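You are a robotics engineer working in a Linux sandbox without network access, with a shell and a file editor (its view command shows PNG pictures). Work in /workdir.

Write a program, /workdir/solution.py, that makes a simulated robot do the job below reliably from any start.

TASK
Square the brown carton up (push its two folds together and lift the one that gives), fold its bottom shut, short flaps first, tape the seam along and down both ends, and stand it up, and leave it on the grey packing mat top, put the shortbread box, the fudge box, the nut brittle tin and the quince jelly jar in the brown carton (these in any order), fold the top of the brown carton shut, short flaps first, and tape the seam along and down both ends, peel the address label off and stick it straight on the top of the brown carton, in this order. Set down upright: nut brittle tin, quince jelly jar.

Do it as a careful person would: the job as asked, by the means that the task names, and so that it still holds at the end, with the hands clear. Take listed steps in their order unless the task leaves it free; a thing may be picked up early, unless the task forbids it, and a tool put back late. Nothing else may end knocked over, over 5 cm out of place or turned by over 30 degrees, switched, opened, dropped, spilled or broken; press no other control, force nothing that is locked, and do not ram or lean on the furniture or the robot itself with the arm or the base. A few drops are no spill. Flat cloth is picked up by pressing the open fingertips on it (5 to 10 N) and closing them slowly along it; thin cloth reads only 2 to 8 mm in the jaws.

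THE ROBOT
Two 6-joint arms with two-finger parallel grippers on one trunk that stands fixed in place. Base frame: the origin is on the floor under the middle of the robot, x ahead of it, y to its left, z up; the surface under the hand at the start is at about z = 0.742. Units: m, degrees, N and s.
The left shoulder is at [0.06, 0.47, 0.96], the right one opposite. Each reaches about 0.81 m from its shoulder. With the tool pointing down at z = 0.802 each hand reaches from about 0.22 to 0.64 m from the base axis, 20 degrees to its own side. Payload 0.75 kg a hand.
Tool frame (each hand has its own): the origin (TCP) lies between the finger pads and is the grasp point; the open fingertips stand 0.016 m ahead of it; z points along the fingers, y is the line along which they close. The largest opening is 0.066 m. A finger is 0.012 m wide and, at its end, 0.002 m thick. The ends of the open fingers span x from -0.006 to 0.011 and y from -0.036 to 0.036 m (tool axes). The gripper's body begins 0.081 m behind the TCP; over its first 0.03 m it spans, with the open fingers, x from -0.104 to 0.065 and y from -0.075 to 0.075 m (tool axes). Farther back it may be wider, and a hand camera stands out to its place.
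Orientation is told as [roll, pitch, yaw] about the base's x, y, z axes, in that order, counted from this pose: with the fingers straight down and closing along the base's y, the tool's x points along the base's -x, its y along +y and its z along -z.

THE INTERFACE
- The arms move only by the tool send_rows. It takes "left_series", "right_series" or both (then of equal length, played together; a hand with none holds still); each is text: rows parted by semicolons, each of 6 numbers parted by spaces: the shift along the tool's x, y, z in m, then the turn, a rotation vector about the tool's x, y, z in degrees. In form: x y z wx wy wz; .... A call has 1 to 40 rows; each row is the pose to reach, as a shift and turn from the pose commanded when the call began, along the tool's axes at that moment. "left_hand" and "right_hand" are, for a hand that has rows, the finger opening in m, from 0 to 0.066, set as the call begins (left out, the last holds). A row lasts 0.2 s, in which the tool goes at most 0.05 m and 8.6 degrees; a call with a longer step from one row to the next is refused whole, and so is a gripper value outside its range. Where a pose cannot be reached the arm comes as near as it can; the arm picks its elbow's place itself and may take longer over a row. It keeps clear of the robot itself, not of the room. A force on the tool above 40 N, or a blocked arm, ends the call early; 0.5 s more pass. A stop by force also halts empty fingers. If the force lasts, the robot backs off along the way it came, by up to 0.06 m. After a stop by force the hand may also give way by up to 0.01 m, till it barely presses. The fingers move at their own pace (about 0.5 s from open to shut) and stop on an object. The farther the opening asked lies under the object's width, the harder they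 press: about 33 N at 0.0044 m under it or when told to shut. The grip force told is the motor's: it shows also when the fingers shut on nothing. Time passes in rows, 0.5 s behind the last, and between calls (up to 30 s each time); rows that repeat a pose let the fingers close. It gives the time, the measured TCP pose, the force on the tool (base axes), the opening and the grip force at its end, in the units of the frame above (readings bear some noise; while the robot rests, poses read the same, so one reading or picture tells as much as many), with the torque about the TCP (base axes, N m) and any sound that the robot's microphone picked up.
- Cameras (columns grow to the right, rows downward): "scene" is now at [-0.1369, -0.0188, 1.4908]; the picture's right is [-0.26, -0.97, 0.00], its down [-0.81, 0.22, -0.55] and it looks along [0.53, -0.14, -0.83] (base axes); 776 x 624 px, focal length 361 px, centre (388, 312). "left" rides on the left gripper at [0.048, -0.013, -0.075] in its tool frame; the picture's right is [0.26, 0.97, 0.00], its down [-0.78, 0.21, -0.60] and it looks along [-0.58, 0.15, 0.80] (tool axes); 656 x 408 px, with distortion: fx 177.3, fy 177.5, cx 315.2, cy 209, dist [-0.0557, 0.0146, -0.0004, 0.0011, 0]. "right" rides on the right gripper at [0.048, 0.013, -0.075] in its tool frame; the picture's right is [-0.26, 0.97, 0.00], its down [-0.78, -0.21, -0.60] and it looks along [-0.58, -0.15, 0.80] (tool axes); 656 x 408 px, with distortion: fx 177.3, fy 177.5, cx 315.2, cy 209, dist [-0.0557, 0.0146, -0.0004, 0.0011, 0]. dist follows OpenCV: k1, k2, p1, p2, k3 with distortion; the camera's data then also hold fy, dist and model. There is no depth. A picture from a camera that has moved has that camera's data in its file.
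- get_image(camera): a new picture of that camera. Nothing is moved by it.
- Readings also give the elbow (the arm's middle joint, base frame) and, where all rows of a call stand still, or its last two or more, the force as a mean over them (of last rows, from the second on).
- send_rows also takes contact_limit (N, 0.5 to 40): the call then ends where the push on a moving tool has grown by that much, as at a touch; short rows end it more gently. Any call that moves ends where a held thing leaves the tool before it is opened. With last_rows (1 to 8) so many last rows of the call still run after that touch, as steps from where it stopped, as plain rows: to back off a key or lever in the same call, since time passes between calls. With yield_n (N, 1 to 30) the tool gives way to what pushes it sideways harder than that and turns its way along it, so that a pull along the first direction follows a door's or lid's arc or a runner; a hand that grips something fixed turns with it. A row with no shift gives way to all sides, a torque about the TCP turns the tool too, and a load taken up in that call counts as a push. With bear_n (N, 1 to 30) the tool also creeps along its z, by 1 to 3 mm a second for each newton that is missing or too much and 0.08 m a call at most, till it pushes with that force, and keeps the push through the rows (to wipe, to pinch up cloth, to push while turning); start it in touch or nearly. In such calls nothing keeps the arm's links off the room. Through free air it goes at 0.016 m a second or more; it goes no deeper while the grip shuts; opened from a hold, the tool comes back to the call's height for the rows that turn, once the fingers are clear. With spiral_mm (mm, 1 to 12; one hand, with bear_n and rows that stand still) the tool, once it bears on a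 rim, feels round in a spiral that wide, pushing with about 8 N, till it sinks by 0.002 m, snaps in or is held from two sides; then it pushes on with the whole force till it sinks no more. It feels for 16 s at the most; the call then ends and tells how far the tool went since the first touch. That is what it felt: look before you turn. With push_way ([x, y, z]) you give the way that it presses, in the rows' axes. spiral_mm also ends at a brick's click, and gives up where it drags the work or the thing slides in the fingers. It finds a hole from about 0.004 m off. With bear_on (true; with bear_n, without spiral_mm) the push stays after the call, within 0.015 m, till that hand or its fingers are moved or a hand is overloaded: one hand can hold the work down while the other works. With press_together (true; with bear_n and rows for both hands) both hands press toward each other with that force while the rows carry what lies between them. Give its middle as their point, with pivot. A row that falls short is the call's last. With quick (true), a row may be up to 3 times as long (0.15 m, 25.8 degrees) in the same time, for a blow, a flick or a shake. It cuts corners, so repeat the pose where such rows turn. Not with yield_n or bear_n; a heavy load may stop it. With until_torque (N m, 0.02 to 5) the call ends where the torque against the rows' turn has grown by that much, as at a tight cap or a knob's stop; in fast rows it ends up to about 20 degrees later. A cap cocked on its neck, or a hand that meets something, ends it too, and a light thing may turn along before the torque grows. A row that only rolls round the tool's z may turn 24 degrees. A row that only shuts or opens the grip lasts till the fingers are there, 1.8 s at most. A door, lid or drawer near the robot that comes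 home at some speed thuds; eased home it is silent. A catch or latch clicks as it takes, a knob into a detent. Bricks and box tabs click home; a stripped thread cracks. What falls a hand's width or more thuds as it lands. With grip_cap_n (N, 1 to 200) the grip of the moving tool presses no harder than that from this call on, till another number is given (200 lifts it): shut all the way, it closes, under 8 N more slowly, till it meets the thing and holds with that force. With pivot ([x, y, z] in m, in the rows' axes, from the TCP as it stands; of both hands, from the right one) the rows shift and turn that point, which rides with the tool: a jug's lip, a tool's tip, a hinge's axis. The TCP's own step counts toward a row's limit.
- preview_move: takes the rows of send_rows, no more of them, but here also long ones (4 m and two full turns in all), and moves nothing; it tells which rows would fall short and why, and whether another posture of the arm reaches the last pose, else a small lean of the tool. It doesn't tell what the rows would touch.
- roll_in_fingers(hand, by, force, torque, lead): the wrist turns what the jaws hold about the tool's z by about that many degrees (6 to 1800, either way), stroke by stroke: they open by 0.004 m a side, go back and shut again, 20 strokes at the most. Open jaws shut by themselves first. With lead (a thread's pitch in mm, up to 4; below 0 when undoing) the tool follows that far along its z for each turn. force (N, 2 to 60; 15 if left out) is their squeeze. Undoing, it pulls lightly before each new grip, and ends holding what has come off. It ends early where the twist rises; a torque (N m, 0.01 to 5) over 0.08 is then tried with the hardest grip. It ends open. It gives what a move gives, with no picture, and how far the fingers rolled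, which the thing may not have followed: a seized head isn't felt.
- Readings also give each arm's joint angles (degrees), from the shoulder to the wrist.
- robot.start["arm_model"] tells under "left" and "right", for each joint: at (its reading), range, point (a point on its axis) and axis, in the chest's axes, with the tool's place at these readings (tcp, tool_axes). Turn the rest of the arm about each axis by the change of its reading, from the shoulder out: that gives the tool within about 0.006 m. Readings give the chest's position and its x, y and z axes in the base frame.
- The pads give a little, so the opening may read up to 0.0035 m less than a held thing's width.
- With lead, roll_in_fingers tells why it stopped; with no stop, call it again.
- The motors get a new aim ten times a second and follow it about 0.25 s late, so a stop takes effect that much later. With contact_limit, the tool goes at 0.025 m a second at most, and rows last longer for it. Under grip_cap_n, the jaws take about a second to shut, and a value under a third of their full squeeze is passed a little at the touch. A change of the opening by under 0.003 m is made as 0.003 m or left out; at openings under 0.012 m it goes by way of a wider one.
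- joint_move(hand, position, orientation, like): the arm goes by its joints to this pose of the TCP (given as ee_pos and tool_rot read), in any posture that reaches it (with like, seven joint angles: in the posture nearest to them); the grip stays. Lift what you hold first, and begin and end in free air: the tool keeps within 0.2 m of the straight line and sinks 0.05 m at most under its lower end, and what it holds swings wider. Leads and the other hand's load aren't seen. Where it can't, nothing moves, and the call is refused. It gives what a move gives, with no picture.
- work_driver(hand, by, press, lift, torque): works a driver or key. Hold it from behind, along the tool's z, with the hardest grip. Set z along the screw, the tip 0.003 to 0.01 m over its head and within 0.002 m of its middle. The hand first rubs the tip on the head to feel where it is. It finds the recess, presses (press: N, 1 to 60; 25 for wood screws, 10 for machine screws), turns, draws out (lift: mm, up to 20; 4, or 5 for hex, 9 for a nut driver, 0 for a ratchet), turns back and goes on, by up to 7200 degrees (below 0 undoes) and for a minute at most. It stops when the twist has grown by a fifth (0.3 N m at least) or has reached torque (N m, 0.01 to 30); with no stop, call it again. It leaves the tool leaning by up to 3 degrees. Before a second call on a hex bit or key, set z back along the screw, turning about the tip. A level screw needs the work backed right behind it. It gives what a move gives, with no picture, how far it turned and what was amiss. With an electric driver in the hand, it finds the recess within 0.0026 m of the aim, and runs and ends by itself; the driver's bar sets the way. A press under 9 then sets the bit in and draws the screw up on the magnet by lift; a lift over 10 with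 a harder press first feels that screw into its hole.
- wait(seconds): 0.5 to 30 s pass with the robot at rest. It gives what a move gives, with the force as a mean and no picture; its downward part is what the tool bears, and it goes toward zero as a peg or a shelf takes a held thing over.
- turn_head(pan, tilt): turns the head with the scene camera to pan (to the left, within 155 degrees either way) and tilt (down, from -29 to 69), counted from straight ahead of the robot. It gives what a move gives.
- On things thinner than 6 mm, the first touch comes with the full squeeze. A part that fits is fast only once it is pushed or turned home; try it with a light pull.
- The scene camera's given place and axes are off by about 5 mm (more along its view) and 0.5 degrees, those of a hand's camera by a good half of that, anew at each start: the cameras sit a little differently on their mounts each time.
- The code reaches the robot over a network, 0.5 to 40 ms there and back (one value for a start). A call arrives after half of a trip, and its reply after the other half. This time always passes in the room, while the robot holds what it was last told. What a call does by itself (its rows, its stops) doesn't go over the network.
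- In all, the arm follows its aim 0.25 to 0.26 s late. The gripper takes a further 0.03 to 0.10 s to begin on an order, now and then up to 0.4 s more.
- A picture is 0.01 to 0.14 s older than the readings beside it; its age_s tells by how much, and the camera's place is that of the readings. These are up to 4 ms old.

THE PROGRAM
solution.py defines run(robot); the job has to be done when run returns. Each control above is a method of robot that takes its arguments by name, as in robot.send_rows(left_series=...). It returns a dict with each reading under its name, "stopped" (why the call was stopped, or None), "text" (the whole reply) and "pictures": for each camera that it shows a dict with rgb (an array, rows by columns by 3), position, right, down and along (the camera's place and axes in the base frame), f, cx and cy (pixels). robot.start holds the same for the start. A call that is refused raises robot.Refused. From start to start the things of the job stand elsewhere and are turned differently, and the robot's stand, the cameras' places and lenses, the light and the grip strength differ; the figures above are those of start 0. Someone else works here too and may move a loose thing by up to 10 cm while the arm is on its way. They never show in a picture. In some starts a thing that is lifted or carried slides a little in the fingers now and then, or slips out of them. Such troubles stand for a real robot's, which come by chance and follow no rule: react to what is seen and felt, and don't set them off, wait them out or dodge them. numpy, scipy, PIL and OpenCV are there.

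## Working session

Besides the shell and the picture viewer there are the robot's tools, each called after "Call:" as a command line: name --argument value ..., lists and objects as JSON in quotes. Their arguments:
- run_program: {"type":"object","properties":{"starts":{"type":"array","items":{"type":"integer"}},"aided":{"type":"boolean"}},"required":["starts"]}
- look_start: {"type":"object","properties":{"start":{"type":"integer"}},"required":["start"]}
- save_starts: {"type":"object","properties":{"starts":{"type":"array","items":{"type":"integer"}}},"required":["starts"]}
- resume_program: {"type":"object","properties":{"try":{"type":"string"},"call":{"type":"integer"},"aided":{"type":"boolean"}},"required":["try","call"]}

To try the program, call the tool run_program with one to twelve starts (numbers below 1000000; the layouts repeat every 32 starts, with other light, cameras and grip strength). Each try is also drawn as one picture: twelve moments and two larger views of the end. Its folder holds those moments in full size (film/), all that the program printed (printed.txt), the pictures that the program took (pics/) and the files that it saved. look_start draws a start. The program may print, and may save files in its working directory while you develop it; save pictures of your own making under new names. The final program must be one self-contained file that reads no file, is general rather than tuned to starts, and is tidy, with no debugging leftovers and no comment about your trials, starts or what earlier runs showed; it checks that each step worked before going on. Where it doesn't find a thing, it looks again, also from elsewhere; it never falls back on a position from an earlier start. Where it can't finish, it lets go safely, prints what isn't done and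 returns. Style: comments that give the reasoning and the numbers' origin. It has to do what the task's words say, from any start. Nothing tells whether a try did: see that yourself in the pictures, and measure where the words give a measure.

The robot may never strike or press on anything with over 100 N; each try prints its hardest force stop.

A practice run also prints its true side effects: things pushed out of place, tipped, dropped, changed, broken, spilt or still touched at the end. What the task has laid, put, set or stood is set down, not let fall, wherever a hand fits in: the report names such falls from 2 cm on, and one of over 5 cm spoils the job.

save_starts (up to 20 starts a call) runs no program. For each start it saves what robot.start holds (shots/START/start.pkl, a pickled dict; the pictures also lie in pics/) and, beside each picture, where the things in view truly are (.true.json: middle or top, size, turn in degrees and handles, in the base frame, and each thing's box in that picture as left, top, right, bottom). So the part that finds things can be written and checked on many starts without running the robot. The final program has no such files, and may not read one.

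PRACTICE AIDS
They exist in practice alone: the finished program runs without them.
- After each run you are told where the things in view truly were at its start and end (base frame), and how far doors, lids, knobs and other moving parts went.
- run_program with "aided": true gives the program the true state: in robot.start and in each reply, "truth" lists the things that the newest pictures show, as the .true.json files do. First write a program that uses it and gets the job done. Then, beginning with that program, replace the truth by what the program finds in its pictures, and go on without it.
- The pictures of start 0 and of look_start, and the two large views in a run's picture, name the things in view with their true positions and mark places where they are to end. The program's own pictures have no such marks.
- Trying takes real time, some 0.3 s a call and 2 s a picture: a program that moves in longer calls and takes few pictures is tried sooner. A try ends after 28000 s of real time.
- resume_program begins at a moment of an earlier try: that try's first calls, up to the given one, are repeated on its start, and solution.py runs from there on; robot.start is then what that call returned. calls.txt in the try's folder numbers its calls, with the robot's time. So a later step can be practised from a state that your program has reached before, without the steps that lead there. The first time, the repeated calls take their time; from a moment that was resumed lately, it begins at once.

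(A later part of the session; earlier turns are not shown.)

```bash
cd /workdir && sed -n 420,845p dev/steps.py
```

```text
        others = [other_hand(*[pose[:2] for pose in plans["left"].route[-4:]])] if plans else []
        plans[hand] = b.choose(hand, fold_a_short_flap, product((30, 40), (0, 12, -12) if b.packed else (0,), (180, 0)), [carton.folded(135, 1, 3), *others], enough=8)
    return plans


def fold_short_flaps(b):
    route = take_positions(b, plan_short_folds(b), b.carton.folded(75, 1, 3))
    b.move_both(route[1:3], {hand: 0.04 for hand in HANDS}); show(b, 'beside')
    b.move_both(route[3:9], step=0.008); show(b, 'half')
    b.move_both(route[9:-2], step=0.008); show(b, 'over')
    b.wait(3)
    b.move_both(route[-2:], step=0.02)
    finish(b)


def plan_crease(b, i):
    """The right hand's jaws come down astride a short wall; the inner finger takes the half-folded flap along."""
    carton = b.carton
    hinge, along, out = carton.flap(i)[0], *carton.wall(i)[1:]

    def crease_a_flap(lean, side):
        R = tool(along * side * sin(lean) - EZ * cos(lean), out, along * side)
        point = hinge - 0.008 * out + along * side * (0.015 + 0.001 * lean)
        return [put(point + height * EZ, R, fingertip()) for height in (0.1, 0.05, -0.03)]
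    return {"right": b.choose("right", crease_a_flap, product((10, 20, 28), (1, -1)), [carton.folded(150, 1, 3)], enough=8)}


def crease(b, i):
    """Short flaps that stand above level jam the long ones. Squeezed flat against its wall, a flap springs back only to 104 degrees."""
    route = take_positions(b, plan_crease(b, i), b.carton.folded(104, i))
    b.move_both(route[1:2], {"right": 0.06})
    b.settle("right")
    b.move_both(route[2:], step=0.008); show(b, 'in')
    for width in (0.036, 0.018, 0.0):
        b.grip("right", width)
    b.wait(2); show(b, 'creased')
    both_boards = 0.005 < b.opening("right") < 0.013 or FAKE
    b.grip("right", 0.02)
    b.grip("right", 0.05)
    b.move_both(route[:1], step=0.02)
    finish(b)
    if not both_boards:
        raise Stuck("the jaws missed the short flap")


def plan_long_fold(b, hand, also=()):
    carton = b.carton
    i = carton.side_of((0, 2), hand)
    first = carton.flaps[i]

    def fold_a_long_flap(turned, tilt, roll):
        def at(angle, out=0.0):
            R = aim(heading(-carton.wall(i)[2]) + turned, np.interp(angle, (-55, 0), (tilt + 17, tilt)), roll)
            return on_flap(carton, i, angle, R, out)
        away = backed(at(first, 0.012), 0.04)
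        return ([raised(away, 0.06), away, at(first, 0.012)] + [at(angle) for angle in np.linspace(first, 90, 9)]
                + [at(60, 0.005), raised(backed(at(60), 0.05), 0.03)])
    return b.choose(hand, fold_a_long_flap, product((0, 20, -20, 40, -40), (55, 45), (180, 0)), [carton.folded(90, 0, 1, 2, 3), *also], enough=15)


def plan_hold(b, also=()):
    """The left hand presses both long flaps down near the robot's end, a finger either side of the seam.

    Later it makes way for the tape gun and presses on the lid's left edge instead.
    """
    top, seam = b.carton.lid()

    def hold_both_flaps(turned, tilt, roll):
        astride, beside = aim(heading(seam) + 180 - turned, tilt, roll), aim(heading(seam) + 120, 55, roll)
        stops = ((astride, 0.06, 0, 0.09, 0), (astride, 0.06, 0, 0.05, 0), (astride, 0.06, 0, 0.02, 6), (astride, 0.06, 0, 0, 17),
                 (astride, 0.06, 0, 0.03, 0), (astride, 0.06, 0.09, 0.06, 0),
                 (beside, 0, 0.09, 0.05, 0), (beside, 0, 0.055, 0.02, 0), (beside, 0, 0.055, 0, 0), (beside, 0, 0.055, 0, 14))
        return [pushing(put(top + s * seam + left * np.cross(seam, EZ) + z * EZ, R, fingertip()), -force * EZ) for R, s, left, z, force in stops]
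    return b.choose("left", hold_both_flaps, product((35, 45, 55), (50, 42, 35), (180, 0)), [b.carton.folded(90, 0, 1, 2, 3), *also], enough=8)


def hold_shut(b, plan):
    """Gives the rest of the hand's route."""
    b.begin("left", plan)
    b.move("left", plan.route[1], jaws=0.066)
    b.settle("left")
    b.move("left", *plan.route[2:4], step=0.008); show(b, 'holding')
    return plan.route[4:]


def plan_long_folds(b):
    left = plan_long_fold(b, "left")
    return {"left": left, "right": plan_long_fold(b, "right", [other_hand(left.route[11][:2])])}


def fold_long_flaps(b):
    """Both at once and face to face, so that the empty carton stays put. They spring back to about 50 degrees.

    A flap that fell behind would only push the carton away, so the left arm, which is soft this way, is made to keep pace.
    """
    route = take_positions(b, plan_long_folds(b), b.carton.folded(50, 0, 2))
    b.move_both(route[1:3], {hand: 0.0 for hand in HANDS})
    b.settle(*HANDS)
    for poses in route[3:9]:
        b.move_both([poses], step=0.008)
        b.settle("left", within=0.008)
    show(b, 'half')
    b.move_both(route[9:-2], step=0.008); show(b, 'shut')
    b.wait(5)
    b.move_both(route[-2:], step=0.02)
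    finish(b)


def plan_closing(b):
    """The goods leave no room to crease the top's short flaps, so the open right hand is wedged in
    between them, holding both down with its fingers' flanks until the left long flap has caught them.
    """
    carton, plans = b.carton, plan_long_folds(b)
    inward = -carton.wall(carton.side_of((0, 2), "right"))[2]

    def hold_both_short_flaps(tilt, roll):
        low = put(carton.centre - 0.03 * inward + (HINGE[1] - 0.024) * EZ, aim(heading(inward), tilt, roll), fingertip())
        return [raised(low, 0.14), raised(low, 0.06), low]

    plans["hold"] = plan_hold(b, [other_hand(plans["right"].route[-3][:2])])
    if carton.flaps[[0, 2]].max() < 25:
        left_hand = other_hand(*[pose[:2] for pose in plans["left"].route[6:10]])
        plans["wedge"] = b.choose("right", hold_both_short_flaps, product((18, 14, 22), (0, 180)), [carton, left_hand])
    return plans


def close_top(b):
    """One long flap after the other. Ends with the left hand holding them shut, and gives the rest of its route."""
    plans = plan_closing(b)
    left, right, wedge = plans["left"].route, plans["right"].route, plans.get("wedge")
    take_positions(b, {"left": plans["left"], "right": wedge or plans["right"]}, b.carton.folded(45, 0, 2).folded(85, 1, 3))
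    b.move("left", *left[1:3], jaws=0.0)
    if wedge:
        b.move("right", wedge.route[1], jaws=0.066)
        b.settle("right")
        b.move("right", wedge.route[2], step=0.006); show(b, 'wedge')
    b.move("left", *left[3:10], step=0.008); show(b, 'left')
    if b.lag("left") @ np.cross(b.carton.lid()[1], EZ) > 0.025:
        b.move("left", *left[9:1:-1], step=0.015)
        raise Stuck("a long flap jams")
    if wedge:
        b.move("right", wedge.route[0], jaws=0.04)
    b.move("left", *left[10:12], step=0.008); show(b, 'left')
    b.begin("right", plans["right"])
    b.move("right", *right[1:3], jaws=0.0)
    b.move("right", *right[3:12], step=0.008); show(b, 'right')
    b.wait(3)
    b.move("left", *left[-2:], step=0.02)
    b.carton = b.carton.folded(90, 0, 1, 2, 3)
    rest = hold_shut(b, plans["hold"])
    b.move("right", *right[-2:], step=0.02)
    park(b, "right")
    return rest


# ---------------------------------------------------------------- taping

GUN_HOLD = (GUN_GRIP, aim(0, -17, 180))  # the tool in the gun's frame


def handle_grip(gun, roll):
    return placed(gun.frame(), (GUN_GRIP, aim(0, 0, roll)))


def grip_handle(b, roll):
    above = raised(handle_grip(whereabouts(b, "tape gun"), roll), 0.11)
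    b.jump("right", *above, like=solve_joints("right", *above))
    b.move("right", raised(above, -0.03), jaws=0.066)
    gun = b.things["tape gun"] = recheck(b, "right", b.things["tape gun"])
    b.move("right", raised(handle_grip(gun, roll), 0.04), jaws=0.045)
    b.settle("right")
    b.move("right", handle_grip(gun, roll), step=0.015)
    b.settle("right")
    b.grip("right", 0.0); show(b, 'grip')
    if not 0.017 < b.opening("right") < 0.028 and not FAKE:
        raise Stuck("the right hand missed the tape gun's handle")
    return gun


def let_go_of_gun(b, gun):
    b.holding = False
    b.grip("right", 0.045)
    b.shift("right", 0.1 * EZ)
    b.things["tape gun"] = gun


def shift_gun(b, to):
    """Slide and turn the gun on the table."""
    gun = grip_handle(b, 0)
    b.move("right", *[handle_grip(gun.at(*at), 0) for at in np.linspace((*gun.foot[:2], gun.yaw), (*to.foot[:2], gun.yaw + wrap(to.yaw - gun.yaw)), 5)], step=0.01)
    let_go_of_gun(b, to)


def ready_gun(b):
    """The roll has to lie on the camera's side of the hand; the wrist reaches that only with the gun near and turned to the left."""
    gun = whereabouts(b, "tape gun")
    handy = heading(handle_grip(gun, 0)[0] - SHOULDER["right"]) + 24
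    if wrap(handy - gun.yaw) > 3 or gun.foot[0] > 0.55:
        shift_gun(b, gun.at(min(gun.foot[0], 0.54), gun.foot[1], max(handy, wrap(gun.yaw))))
        park(b, "right")


def gun_swing(gun):
    """The hand's way up from the table: the heavy roll stays behind and comes to hang under the fingers."""
    p, R = handle_grip(gun, 180)
    return [(p + 0.2 * sin(a) * EZ + 0.1 * (1 - cos(a)) * flat(gun.yaw), R) for a in range(0, 91, 15)]


# With the fingers pointing up, the gun swings back until its roll rests on a finger, which is a hold that repeats.
GUN_POSTURES = np.array([(-25, 10, 70, 0, 90, 80), (-25, 10, 85, 0, 40, 0), (-25, 10, 90, 0, -15, 0), (-25, 10, 90, 0, -85, 0), (-10, 10, 90, 0, -35, 0)], float)


def take_gun(b):
    gun = grip_handle(b, 180)
    del b.things["tape gun"]
    b.holding = True
    b.move("right", *gun_swing(gun), step=0.02)
    b.shift("right", 0.08 * EZ)
    for q in GUN_POSTURES:
        b.by_joints("right", q)
    return gun


def lay_gun(b, gun):
    for q in GUN_POSTURES[2::-1]:
        b.by_joints("right", q)
    route = gun_swing(gun)[-2::-1]
    b.jump("right", *raised(route[0], 0.06), like=solve_joints("right", *route[-1]))
    b.move("right", *route, step=0.015); show(b, 'gun down')
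    let_go_of_gun(b, gun)
    park(b, "right")


def tape_stations(last_rake):
    """The roller's way up the far wall, along the seam toward the robot and down the near wall, in six parts.

    Each station is (along the seam, above the lid, rake, push along the seam, push upward). The tape
    takes from about 6 N on. The rakes keep the roll, the blade and the hand off the carton.
    """
    edge, r = LONG / 2 + BOARD, ROLLER_RADIUS
    wall = edge + r
    return ([(-wall - 0.04, 0.05, 105, 0, 0), (-wall - 0.012, -0.05, 118, 0, 0)],
            [(-wall, -0.05, 118, 4, 1)] + [(-wall, z, 118, 8, 2) for z in (-0.05, -0.035, -0.02, -0.005)]
            + [(-wall - 0.004, 0.004, 116, 0, 0), (-edge - 0.006, r + 0.006, 105, 0, 0), (-edge + 0.008, r + 0.006, 62, 0, 0)],
            [(-edge + 0.008, r, 62, 0.5, -6)] + [(s, r, 62, 1, -10) for s in np.linspace(-edge + 0.008, -0.03, 4)],
            [(s, r, np.interp(s, (-0.03, 0.1), (62, 40)), 1, -10) for s in (0, 0.03, 0.06, 0.085, edge - 0.006)],
            [(edge, r + 0.004, last_rake, 0, 0), (wall + 0.008, r + 0.004, last_rake, 0, 0), (wall + 0.006, -0.006, last_rake, 0, 0),
             (wall, -0.006, last_rake, -4, 0), (wall, -0.008, last_rake, -8, 0)] + [(wall, z, last_rake, -8, -2) for z in (-0.02, -0.035, -0.05)],
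            [(wall + 0.01, -0.05, last_rake + 6, 0, 0), (edge + 0.05, 0, 45, 0, 0), (edge + 0.06, 0.07, 45, 0, 0)])


def gun_at(carton, hold, s, z, rake, along, up):
    """The hand's pose for a station; `rake` is how far the handle is raised from the way of travel."""
    top, seam = carton.lid()
    force = along * seam + up * EZ
    x, y = -seam * cos(rake) - EZ * sin(rake), EZ * cos(rake) - seam * sin(rake)
    p, R = put(top + s * seam + z * EZ, np.column_stack([x, y, np.cross(x, y)]), ROLLER)
    across = R @ unit(np.cross(ROLLER - GUN_GRIP, EZ))
    give = np.interp(force @ across, (-7, -4, 4, 7), (-0.014, -0.004, 0.004, 0.014))  # the handle rocks between the narrow fingers
    return pushing(placed((p + give * across, R), hold), force, relative(hold, (ROLLER, np.eye(3)))[0])


def see_hold(b, hold):
    """The gun's hold as it would be with nothing pushing on it."""
    view = look(b, "right")
    view.pose = relative(b.pose("right"), view.pose)
    (p, R), match = find_hold(view, hold)
    note('hold', b, view, (p, R), match)
    if match < 0.5:
        raise Stuck("the tape gun is not in the hand as it should be")
    return p, R @ rz(heading(R[0]))


def plan_taping(b):
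    def tape_the_seam(last_rake):
        return [gun_at(b.carton, GUN_HOLD, *station) for part in tape_stations(last_rake) for station in part]
    return {"right": b.choose("right", tape_the_seam, product((36, 29, 22)), [b.carton], enough=4)}


def tape_seam(b, helping):
    """One strip over the shut end. The left hand holds it, and goes on along `helping` once half the strip is stuck."""
    carton, plan = b.carton, plan_taping(b)["right"]
    (top, seam), parts = carton.lid(), tape_stations(*plan.option)
    gun, hold, last = take_gun(b), GUN_HOLD, None

    def roll(stations, in_the_air=False):
        # The gun shifts in the fingers with every push, so the hand's camera keeps track of it.
        nonlocal hold, last
        for last in stations:
            b.move("right", gun_at(carton, hold, *last), step=0.006 if any(last[3:]) else 0.012, swing=4)
            if in_the_air:
                b.settle("right", within=0.002)  # the arm sags by a centimetre and more under the gun
            hold = see_hold(b, hold); note('station', b, carton, hold, last)
            if np.linalg.norm(b.lag("right")) > 0.04:
                raise Stuck("the tape gun has caught on the carton")

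    def tear_off():
        b.shift("right", 0.12 * np.cross(EZ, seam))

    try:
        hold = see_hold(b, hold)
        b.jump("right", *gun_at(carton, hold, *parts[0][0])[:2], like=plan.posture)
        roll(parts[0], in_the_air=True)
        roll(parts[1] + parts[2])
        b.move("left", helping[0], step=0.01)
        b.move("left", helping[1])
        roll(parts[3])
        # The light carton would slide from the push on its near wall.
        b.move("left", *helping[2:4], jaws=0.0)
        b.move("left", *helping[4:], step=0.005); show(b, 'pressed')
        roll(parts[4])
        b.move("right", *[gun_at(carton, hold, *station) for station in parts[5]])
        tear_off(); show(b, 'torn')
        b.move("left", helping[3], helping[2])
    except Stuck as trouble:
        log('TAPE', trouble)
        if b.opening("right") > 0.015:
            if last:
                b.move("right", gun_at(carton, GUN_HOLD, 1.25 * last[0], 0.09, np.clip(last[2], 45, 105), 0, 0), step=0.02)
                tear_off()
            lay_gun(b, gun)
        raise
    lay_gun(b, gun)
    b.carton, b.expected = carton.folded(45, 0, 2), carton
    finish(b)


# ---------------------------------------------------------------- turning the carton over

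def plan_steering(b, target):
    """The squared carton slides to `target` caged at two opposite corners between the open fingers."""
    carton, plans = b.carton, {}
    way = [(pose.centre, pose.R) for pose in (carton, target)]
    first = max(range(4), key=lambda i: unit(carton.corner(i) - carton.centre) @ flat(105))
    for hand, i in (("left", first), ("right", first + 2)):
        inward, diagonal = carton.yaw + 45 + 90 * i, unit(carton.centre - carton.corner(i))

        def steer_the_carton(tilt, turned):
            R = aim(inward + turned, tilt)
            beside, on = (relative(way[0], put(carton.corner(i) + depth * flat(inward) + 0.01 * EZ, R, fingertip())) for depth in (-0.015, 0.02))
            return ([raised(placed(way[0], beside), 0.14), placed(way[0], beside), placed(way[0], on)]
                    + [pushing(placed(frame, on), 4 * frame[1] @ carton.R.T @ diagonal) for frame in way]
                    + [placed(way[1], beside), raised(placed(way[1], beside), 0.14)])
        plans[hand] = b.choose(hand, steer_the_carton, product((50, 60, 40, 70), (0, 10, -10)), [carton, target])
    return plans


def steer(b, target):
    if b.carton.is_near(target, 0.008, 3):
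        return
    route = take_positions(b, plan_steering(b, target), target)
    b.move_both(route[1:2], {hand: 0.05 for hand in HANDS})
    b.move_both(route[2:-2], step=0.007, swing=2); show(b, 'steered')
    b.move_both(route[-2:-1], step=0.01)
    b.move_both(route[-1:])
    finish(b)


def tumbled(carton):
    """The carton a quarter turn on, its shut end away from the robot."""
    across = carton.wall(carton.side_of((0, 2), "left"))[2]
    return carton.but(R=turn(90 * across) @ carton.R).grounded()


def plan_tumble(b):
    """Both hands' fingertips clamp the long walls and roll the carton over."""
    carton, end, plans = b.carton, tumbled(b.carton), {}
    across = carton.wall(carton.side_of((0, 2), "left"))[2]
    near = np.cross(EZ, across)
    way = [(pose.centre, pose.R) for pose in (carton, *turning(carton, end, 0.012), end)]
    for hand, out in (("left", across), ("right", -across)):
        # Fingertips hold on a wall only while they lie about level, so they lean 12 degrees at most.
        def roll_the_carton(lean, phase, roll):
            side = EZ * cos(phase) + near * sin(phase)
            R = tool(-out * cos(lean) - side * sin(lean), np.cross(out, side), out) @ rz(roll)
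            middle = carton.centre + 0.005 * EZ + 0.02 * near + out * (SHORT / 2 + BOARD)
            beside, on = (relative(way[0], put(middle + out * gap, R, fingertip())) for gap in (0.02, 0.001))
            return ([raised(placed(way[0], beside), 0.13), placed(way[0], beside), placed(way[0], on)]
                    + [pushing(placed(frame, on), -8 * frame[1] @ carton.R.T @ out) for frame in way]
                    + [placed(way[-1], beside), raised(placed(way[-1], beside), 0.13)])
        plans[hand] = b.choose(hand, roll_the_carton, product((12, 4), (45, 65, 25, 90), (0, 180)))
    return plans


def tumble(b):
    route = take_positions(b, plan_tumble(b), tumbled(b.carton))
    b.move_both(route[1:2], {hand: 0.04 for hand in HANDS})
    b.settle(*HANDS)
    b.move_both(route[2:4], step=0.006); show(b, 'clamped')
    b.move_both(route[4:-3], step=0.012, swing=4); show(b, 'over')
    b.move_both(route[-3:-2], step=0.004); show(b, 'down')
    b.move_both(route[-2:-1], step=0.008)
    b.move_both(route[-1:])
    finish(b)


def plan_spreading(b, flaps):
    """Two facing flaps are bent outward at once, so that the light carton does not tip. From 98 degrees they return to 54."""
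    carton, plans = b.carton, {}
    for hand in HANDS:
        i = carton.side_of(flaps, hand)
        first = carton.flaps[i]

        def spread_a_flap(tilt, turned, roll):
            R = aim(heading(carton.flap(i)[0] - SHOULDER[hand]) + turned, tilt, roll)

            def at(angle, gap=0.0):
                hinge, way, normal = carton.flap(i, angle)
                lever = np.interp(-angle, (0, 45, 90), (0.064, 0.05, 0.044))
                torque = 0 if gap else (0.007, 0.005)[i % 2] * (first - angle)  # N m a degree, as felt
                return pushing(put(hinge + way * lever - normal * (0.005 + gap), R, fingertip()), normal * torque / lever)
            return ([raised(at(first, 0.02), 0.06), at(first, 0.02)] + [at(angle) for angle in np.linspace(first, -98, 7)]
                    + [at(angle, 0.005) for angle in (-70, -45)] + [raised(at(-45, 0.005), 0.1)])
        others = [other_hand(*[pose[:2] for pose in plans["left"].route[1:3]])] if plans else []
        plans[hand] = b.choose(hand, spread_a_flap, product((15, 25, 35), (0, 40, -40), (0, 180, 90, -90)), [carton.folded(-98, *flaps), *others])
    return plans


def spread(b, flaps):
    route = take_positions(b, plan_spreading(b, flaps), b.carton.folded(-54, *flaps))
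    b.move_both(route[1:2], {hand: 0.0 for hand in HANDS})
    b.settle(*HANDS)
    b.move_both(route[2:-3], step=0.008); show(b, 'out')
    b.wait(1)
    b.move_both(route[-3:], step=0.015)
    finish(b)
```

```bash
cd /workdir && cat dev/pack.py dev/main.py
```

```text
# ---------------------------------------------------------------- packing

def transfer(thing, over, target, pick, drop, tilt, roll, lean):
    """The hand's route, with the thing's foot as high as `over` on the way; up there the fingers may lean more."""
    start, end = thing.grasp(pick, tilt, roll), target.grasp(drop, tilt, roll)
    up = [(raised(pose, over - at.foot[2])[0], aim(azimuth, tilt + lean, roll)) for pose, at, azimuth in ((start, thing, pick), (end, target, drop))]
    return [up[0], raised(start, 0.05), start, raised(start, 0.05), *up, raised(end, 0.07), end, raised(end, 0.07), up[1]]


# The heights to clear (the goods, the carton's flaps), and the fingers' tilts to try.
INTO_CARTON, ON_TABLE = ([0.91], (8, 0, 16, 24)), ((0.825, 0.93), (8, 20, 32, 45))


def plan_move(b, hand, thing, targets, heights, tilts):
    """A plan that takes a thing to one of these places; None if there is none."""
    obstacles = [b.carton, *b.around(thing.name), *contents(b)]

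    def fits(pose, opening):
        return (overreach(hand, *pose) < 0 and finger_room([pose], opening, obstacles) > 0.003
                and rate_route(hand, [pose], obstacles, least=3)[1] is not None)

    def options():
        for tilt, roll in product(tilts, (0, 180)):
            picks = [a for a in thing.azimuths(hand) if fits(thing.grasp(a, tilt, roll), 0.066)]
            for target in targets if picks else ():
                drops = [a for a in target.azimuths(hand) if fits(target.grasp(a, tilt, roll), thing.size[1] + 0.006)]
                yield from product([thing], heights, [target], picks[:2], drops[:2], [tilt], [roll], (0, 18))

    try:
        return choose(hand, transfer, options(), obstacles, 8, 1)
    except NoWay:
        return None


def move_thing(b, hand, plan):
    thing, over, target, pick, *posture = plan.option
    log('move', hand, thing.name, thing.foot, target.foot, pick, posture)
    b.begin(hand, plan)
    b.move(hand, raised(plan.route[1], 0.02), jaws=0.066)
    found = recheck(b, hand, thing)
    route = transfer(found, over, target, pick + found.yaw - thing.yaw, *posture)
    b.move(hand, raised(route[2], 0.035))
    b.settle(hand); show(b, 'above', thing)
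    b.move(hand, route[2], step=0.015)
    b.grip(hand, 0.0); show(b, 'grip', thing)

    def in_hand():
        return abs(b.opening(hand) - thing.size[1] + 0.002) < 0.006 or FAKE

    def lower(rest):
        """Down until the thing stands; how far above `rest` that is."""
        b.settle(hand); show(b, 'over', thing)
        b.move(hand, raised(rest, 0.02), step=0.015)
        for _ in range(2):  # the joints' friction may pass for a touch once
            b.move(hand, raised(rest, -0.004), step=0.004, contact_limit=10); show(b, 'down', thing)
            above = b.pose(hand)[0][2] - rest[0][2]
            if above < 0.005:
                break
        return above

    if not in_hand():
        raise Stuck("the %s hand missed the %s" % (hand, thing.name))
    b.holding = True
    del b.things[thing.name]
    try:
        b.move(hand, *route[3:7], step=0.025)
        if lower(route[7]) > 0.012:
            raise Stuck("the %s does not go down into its place" % thing.name)
    except Stuck:
        if in_hand():
            b.move(hand, raised(b.goal(hand), max(0, route[4][0][2] - b.goal(hand)[0][2])), route[4], route[3], step=0.025)
            lower(route[2])
        raise
    b.holding = False
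    b.grip(hand, thing.size[1] + 0.007)
    b.move(hand, *route[8:], step=0.02); show(b, 'free', thing)
    return target


def slot(carton, name, count):
    """The place in the carton for the first or second box or can.

    The cans stand on the bare floor between the short flaps; the boxes lie across on those flaps, which slope by 11 degrees.
    """
    yaw = wrap(carton.yaw, 180)
    x, y, floor, lean = (((0, -0.026, BOARD, 0), (0, 0.038, BOARD, 0)) if blank(name).round
                         else ((0.066, 0, 2 * BOARD, -11), (-0.066, 0, 2 * BOARD, 11)))[count]
    return Thing(name, *(carton.centre + rz(yaw) @ vec(x, y, 0))[:2], yaw + 90, MAT + floor, lean)


def contents(b):
    return [slot(b.carton, name, count) for name, count in b.packed.items()]


def free_slots(b, name):
    taken = [count for other, count in b.packed.items() if blank(other).round == blank(name).round]
    return {slot(b.carton, name, count): count for count in (0, 1) if count not in taken}


def free_spots(b, thing):
    """Places on the table for a thing, clear of all else and of the edges (0.19 before and 0.45 left of the mat's middle)."""
    spots = [thing.at(x, y, heading(vec(x, y, 0) - SHOULDER["right"]) + turned)
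             for x in b.mat[0] + np.arange(-0.145, 0.2, 0.02) for y in b.mat[1] + np.arange(0, 0.42, 0.02)
             for turned in ((0,) if thing.round else (15, 45, -15, -60))]
    solids = [b.carton, *b.around(thing.name)]
    return [spot for spot in spots if spot.rim()[:, 0].min() > b.mat[0] - 0.185 and spot.rim()[:, 1].max() < b.mat[1] + 0.44
            and all(solid(spot.rim() + z * EZ).min() > 0.018 for solid in solids for z in (0.01, 0.11, 0.15))]


def set_down(b, thing, spots):
    """Bring a thing to the first of these spots that a hand can get it to; False if there is none."""
    for spot, hand in ((spot, hand) for spot in spots for hand in HANDS):
        if plan := plan_move(b, hand, thing, [spot], *ON_TABLE):
            b.things[thing.name] = move_thing(b, hand, plan)
            park(b, hand)
            see_things(b, thing.name)
            return True
    return False


def move_aside(b, thing, harmless=bool):
    """Bring a thing to the left of the mat, the farther the better."""
    spots = [spot for spot in free_spots(b, thing) if spot.foot[1] > b.mat[1] + 0.24 and spot.foot[0] < b.mat[0] + 0.1]
    set_down(b, thing, filter(harmless, sorted(spots, key=lambda spot: -spot.foot[1])))


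def pack_one(b):
    """One thing goes into the carton, or to a spot from which the right hand can take it there."""
    loose = [whereabouts(b, name) for name in GOODS if name not in b.packed]
    # The boxes go in first: the taller cans would leave the fingers no room beside them.
    due = [thing for thing in loose if not thing.round] or loose
    for thing, hand in product(due, ("right", "left")):
        slots = free_slots(b, thing.name)
        if plan := plan_move(b, hand, thing, slots, *INTO_CARTON):
            b.packed[thing.name] = slots[move_thing(b, hand, plan)]
            b.expected = b.carton
            return finish(b)
    crowding = [thing for thing in loose if thing not in due and min(box(thing.rim()).min() for box in due) < 0.03]
    for thing in due + crowding:
        spots = sorted(free_spots(b, thing), key=lambda spot: np.linalg.norm(spot.foot[:2] - (0.2, 0)))[:40]
        if set_down(b, thing, (spot for spot in spots if plan_move(b, "right", spot, free_slots(b, thing.name), *INTO_CARTON))):
            return None
    raise NoWay("no hand can bring the %s to the carton" % due[0].name)


# ---------------------------------------------------------------- the label

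BITE = 0.012  # how far the fingertips reach over the label's end


def label_grip(yaw, slope, turned, side):
    """Tool axes for pinching a label's end that points along `yaw` and `slope` downward; the fingers cross it by `turned`."""
    return rz(yaw) @ ry(slope) @ edgewise(turned, 90, side)


def peeling(feeder, steepest, turned, least, side):
    """The left hand pinches the overhanging end and lifts it at 45 degrees; the fingers slope with it as far as the wrist can."""
    along = flat(feeder.yaw)
    bar = feeder.label() - (LABEL[0] / 2 - OVERHANG) * along

    def at(peeled, angle):
        free = OVERHANG - BITE + peeled
        point = bar + (peeled - free * cos(angle)) * along + free * sin(angle) * EZ
        return put(point, label_grip(feeder.yaw, np.clip(angle, least, steepest), turned, side), fingertip())
    start = at(0, 0)
    return ([raised(backed(start, 0.05), 0.06), backed(start, 0.04), start, at(0, 20)]
            + [at(peeled, min(45, 25 + 1000 * peeled)) for peeled in np.arange(0.01, 0.111, 0.02)] + [raised(at(0.11, 45), 0.04)])


def label_spot(carton):
    """On the lid's left half, lengthwise."""
    top, seam = carton.lid()
    return top + 0.03 * np.cross(seam, EZ), seam


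def plan_labelling(b):
    """The label is lowered free end first, and the right hand dabs it on before the left lets go."""
    middle, seam = label_spot(b.carton)
    free = LABEL[0] - BITE
    peel = choose("left", peeling, product([whereabouts(b, "label feeder")], (45, 30, 18), (0, -20, 20), (12, 17), (1, -1)), [b.carton, *b.around()], enough=5)

    def lay_the_label(slope):
        def at(angle):
            point = middle + (free * cos(angle) - LABEL[0] / 2) * seam + (free * sin(angle) + 0.003) * EZ
            return put(point, label_grip(heading(-seam), slope - 0.3 * angle, peel.option[2], peel.option[4]), fingertip())
        return [raised(at(28), 0.05)] + [at(angle) for angle in (28, 22, 15, 8, 0)] + [backed(at(0), 0.04), raised(backed(at(0), 0.06), 0.08)]

    def dab_the_label(turned, tilt, roll):
        R = aim(heading(-seam) + 90 - turned, tilt, roll)
        return [put(middle + s * seam + z * EZ, R, fingertip()) for s in (-0.045, 0.045) for z in (0.1, 0)]

    return {"peel": peel, "lay": b.choose("left", lay_the_label, product((28, 22, 34)), [b.carton], enough=8),
            "dab": b.choose("right", dab_the_label, product((0, 15, -15), (25, 40), (0, 180)), [b.carton], enough=8)}


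def peel_label(b, plan):
    feeder, *posture = plan.option
    b.begin("left", plan)
    b.grip("left", 0.066)
    route = peeling(recheck(b, "left", feeder), *posture)
    b.move("left", route[1], jaws=0.03)
    b.settle("left")
    b.move("left", route[2], step=0.01)
    b.settle("left"); show(b, 'astride', 'address label')
    b.grip("left", 0.0)
    b.move("left", *route[3:], step=0.005, swing=3); show(b, 'peeled', 'address label'); snap(b, 'peeled', 'left', 'scene')


def stick_label(b, plans):
    middle, seam = label_spot(b.carton)
    route, R = plans["lay"].route, plans["dab"].route[0][1]

    def dab(*spots):
        for s in spots:
            pose = put(middle + s * seam, R, fingertip())
            b.move("right", raised(pose, 0.012), jaws=0.04)
            b.move("right", pose, pushing(pose, -8 * EZ), step=0.005)
            b.move("right", raised(pose, 0.012))

    take_positions(b, {"left": plans["lay"], "right": plans["dab"]}, b.carton)
    b.settle("left"); show(b, 'over', 'address label')
    b.move("left", *route[1:6], step=0.005); show(b, 'laid', 'address label')
    dab(-0.04, -0.02)
    b.grip("left", 0.008)
    b.move("left", route[6], step=0.006)
    b.move("left", route[7])
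    dab(0, 0.022, 0.045)
    b.shift("right", 0.1 * EZ)
    finish(b); show(b, 'stuck', 'address label')


# ---------------------------------------------------------------- the job
# Each stage starts from what was last seen, so it can simply be run again after a mishap.
# The places and turns that are tried first are those where both wrists have the most room.

def survey(b):
    if b.mat is None:
        calibrate(b)
    b.carton = lying(*b.mat[:2], -90, 2)
    b.expected = see_carton(b, *[b.carton.moved(*b.mat[:2], yaw) for yaw in (-115, -65)])
    see_things(b, *SIZES)
    for name in SIZES:
        whereabouts(b, name)
    b.gun_home = b.things["tape gun"]


def clear_the_mat(b):
    """Goods before or behind the mat would be out of reach behind the standing carton, and those close beside it in its way."""
    spread_out = on_end(0.45, -0.14, -20, legs=0).folded(-54, 0, 1, 2, 3)

    def harmless(thing):
        return thing.foot[1] > b.mat[1] + 0.2 and gap_to(thing, [spread_out]) > 0.012

    for name in GOODS:
        if not harmless(whereabouts(b, name)):
            move_aside(b, b.things[name], harmless)


def on_its_flaps(b):
    return places(b, on_end(0, 0, -90, 90), 0.46, -0.13, (-95, -105, -115))


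def open_up(b):
    def plan_standing_up(trial):
        return plan_carry(supposing(trial, opened(trial.carton)), on_end(0.45, min(-0.16, trial.carton.centre[1]), -110, 90), [2], ["right"])

    for _ in range(4):
        if b.carton.skew > 80:
            return
        place = best_place(b, [b.carton] + places(b, b.carton, 0.48, -0.13, (-110, -102, -118, -94)), plan_opening, plan_standing_up)
        if place.is_near(b.carton, 0.015, 5):
            open_flat(b)
        else:
            drag_flat(b, place)
    if b.carton.skew < 80:
        raise Stuck("the carton does not stay square")


def stand_on_flaps(b):
    if not b.carton.upright:
        place = best_place(b, [place.but(skew=b.carton.skew) for place in on_its_flaps(b)], plan_short_folds, lambda trial: plan_carry(b, trial.carton, [2]))
        carry(b, place, plan_carry(b, place, [2]))
    if not b.carton.upright:
        raise Stuck("the carton does not stand")


def short_flaps(b):
    if b.carton.flaps[[1, 3]].min() < 50:
        slide(b, best_place(b, [b.carton] + places(b, b.carton, 0.46, -0.1, (-90, -100, -80)), plan_short_folds))
        fold_short_flaps(b)
    if b.carton.flaps[[1, 3]].min() < 50:
        raise Stuck("a short flap still stands open")


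def steer_for(b, options, *planners):
    steer(b, best_place(b, options, *planners, lambda trial: {} if trial.carton is b.carton else plan_steering(b, trial.carton)))


def plan_taping_when_shut(b):
    return {"left": plan_hold(b), **plan_taping(supposing(b, b.carton.folded(90, 0, 1, 2, 3)))}


def hold_for_taping(b):
    steer_for(b, [b.carton] + places(b, b.carton, 0.45, -0.11, (-28, -20, -36)), plan_taping_when_shut)
    return hold_shut(b, plan_hold(b))


def tape_down(b, helping):
    shut = b.carton = b.carton.folded(90, 0, 1, 2, 3)
    if see_carton(b, shut.folded(45, 0, 2), shut.folded(0, 0, 2)).flaps[[0, 2]].min() < 75:
        raise Stuck("a long flap is not held down")
    b.carton = b.carton.folded(90, 0, 1, 2, 3)
    tape_seam(b, helping); snap(b, 'taped', 'scene'); peer(b)
    if b.carton.flaps[[0, 2]].min() < 75:
        raise Stuck("the tape does not hold the flaps")


def shut_bottom(b):
    ready_gun(b)
    if b.carton.flaps[[0, 2]].min() < 42:
        planners = [plan_long_folds, plan_taping_when_shut, lambda trial: plan_crease(trial, 1), lambda trial: plan_crease(trial, 3)]
        place = best_place(b, [b.carton] + places(b, b.carton, 0.45, -0.11, (-20, -28, -12)), *planners)
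        slide(b, place, (0, 2))
        for i in (1, 3):
            if b.carton.flaps[i] < 92 and b.carton.flaps[[0, 2]].max() < 25:
                crease(b, i)
        slide(b, best_place(b, [b.carton, b.carton.moved(*place.centre[:2], place.yaw)], *planners[:2]), (0, 2))
        fold_long_flaps(b)
    if b.carton.flaps[[0, 2]].min() < 40:
        raise Stuck("a long flap still stands open")
    tape_down(b, hold_for_taping(b))


def shut_top(b):
    ready_gun(b)
    if b.carton.flaps[[0, 2]].min() > 75:
        return tape_down(b, hold_for_taping(b))
    slide(b, best_place(b, [b.carton] + places(b, b.carton, 0.45, -0.11, (-30, -38, -22)), plan_closing, plan_taping_when_shut), (0, 2))
    return tape_down(b, close_top(b))


def turn_over(b):
    if b.carton.upright and b.carton.flaps[0] > 45:
        steer_for(b, [b.carton] + places(b, b.carton, 0.45, -0.11, (-12, -5, -20)), plan_tumble)
        tumble(b)
    if not b.carton.upright:
        if b.carton.flaps[0] > 45:
            b.carton = b.expected = b.carton.from_other_end()
        flaps = [i for i in range(4) if b.carton.wall(i)[2][2] > -0.5]
        standing = b.carton.but(R=turn(90 * np.cross(b.carton.R[:, 2], EZ)) @ b.carton.R).grounded()
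        place = best_place(b, places(b, standing, 0.45, -0.13, (-20, -30, -10)), lambda trial: plan_carry(b, trial.carton, flaps),
                           lambda trial: plan_spreading(trial, (1, 3)))
        carry(b, place, plan_carry(b, place, flaps))
    if not b.carton.upright or b.carton.flaps[0] > 45:
        raise Stuck("the carton does not stand on its bottom")


def spread_flaps(b):
    for flaps in ((1, 3), (0, 2)):
        if b.carton.flaps[list(flaps)].max() > -30:
            slide(b, best_place(b, [b.carton] + places(b, b.carton, 0.45, -0.13, (-20, -30, -10)), lambda trial: plan_spreading(trial, flaps)))
            spread(b, flaps)


def pack(b):
    if not b.packed:
        slide(b, b.carton.moved(b.mat[0] - 0.01, np.clip(-0.25, b.mat[1] - 0.095, b.mat[1] + 0.095), -15))
    see_things(b, *[name for name in GOODS if name not in b.packed])
    for _ in range(4 * len(GOODS)):
        if len(b.packed) == len(GOODS):
            snap(b, 'packed', 'scene')
            return
        pack_one(b)
    raise Stuck("the goods do not get into the carton")


def on_mat(b, carton):
    return (np.abs((np.array([carton.corner(i) for i in range(4)]) - (*b.mat[:2], 0)) @ rz(b.mat[2]))[:, :2] < MAT_HALF - BOARD).all()


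def label(b):
    options = [b.carton] + places(b, b.carton, b.mat[0], -0.13, (-25, -15, -35))
    steer_for(b, [place for place in options if on_mat(b, place)], plan_labelling)
    plans = plan_labelling(b)
    peel_label(b, plans["peel"])
    stick_label(b, plans); snap(b, 'labelled', 'scene')


def tidy_up(b):
    see_things(b, "tape gun")
    gun = whereabouts(b, "tape gun")
    if np.linalg.norm(gun.foot - b.gun_home.foot) > 0.015 or abs(wrap(gun.yaw - b.gun_home.yaw)) > 10:
        shift_gun(b, b.gun_home)
    park(b, *HANDS)


STAGES = (("find everything", survey), ("make room", clear_the_mat), ("square the carton up", open_up),
          ("stand it bottom up", stand_on_flaps),
          ("fold the bottom's short flaps", short_flaps), ("shut and tape the bottom", shut_bottom),
          ("stand it on its bottom", turn_over), ("open its top", spread_flaps), ("pack the goods", pack),
          ("fold the top's short flaps", short_flaps), ("shut and tape the top", shut_top),
          ("stick the label on", label), ("put the tape gun back", tidy_up))


GOES = 6


def recover(b):
    withdraw(b)
    if b.carton:
        expected = b.expected or b.carton
        b.expected = see_carton(b, expected, b.carton.but(flaps=(b.carton.flaps + expected.flaps) / 2))
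        see_things(b, *[name for name in SIZES if name not in b.packed])


def work_at(b, what, stage):
    """Several goes at a stage, each after a fresh look at everything; whether one of them worked."""
    for go in range(GOES):
        try:
            if go:
                recover(b)
            stage(b)
            return True
        except (Stuck, b.robot.Refused) as trouble:
            print("Could not %s: %s." % (what, trouble)); log('STUCK', b.robot.n, what, str(trouble)[:150]); snap(b, 'stuck', 'scene')
    return False


def run(robot):
    b = Body(robot)
    for done, (what, stage) in enumerate(STAGES):
        if not work_at(b, what, stage):
            print("Not done: %s." % ", ".join(what for what, _ in STAGES[done:]))
            try:
                withdraw(b)
            except (Stuck, robot.Refused) as trouble:
                print("The arms stay where they are: %s." % trouble)
            return
    print("The carton is packed, taped and labelled.")
```

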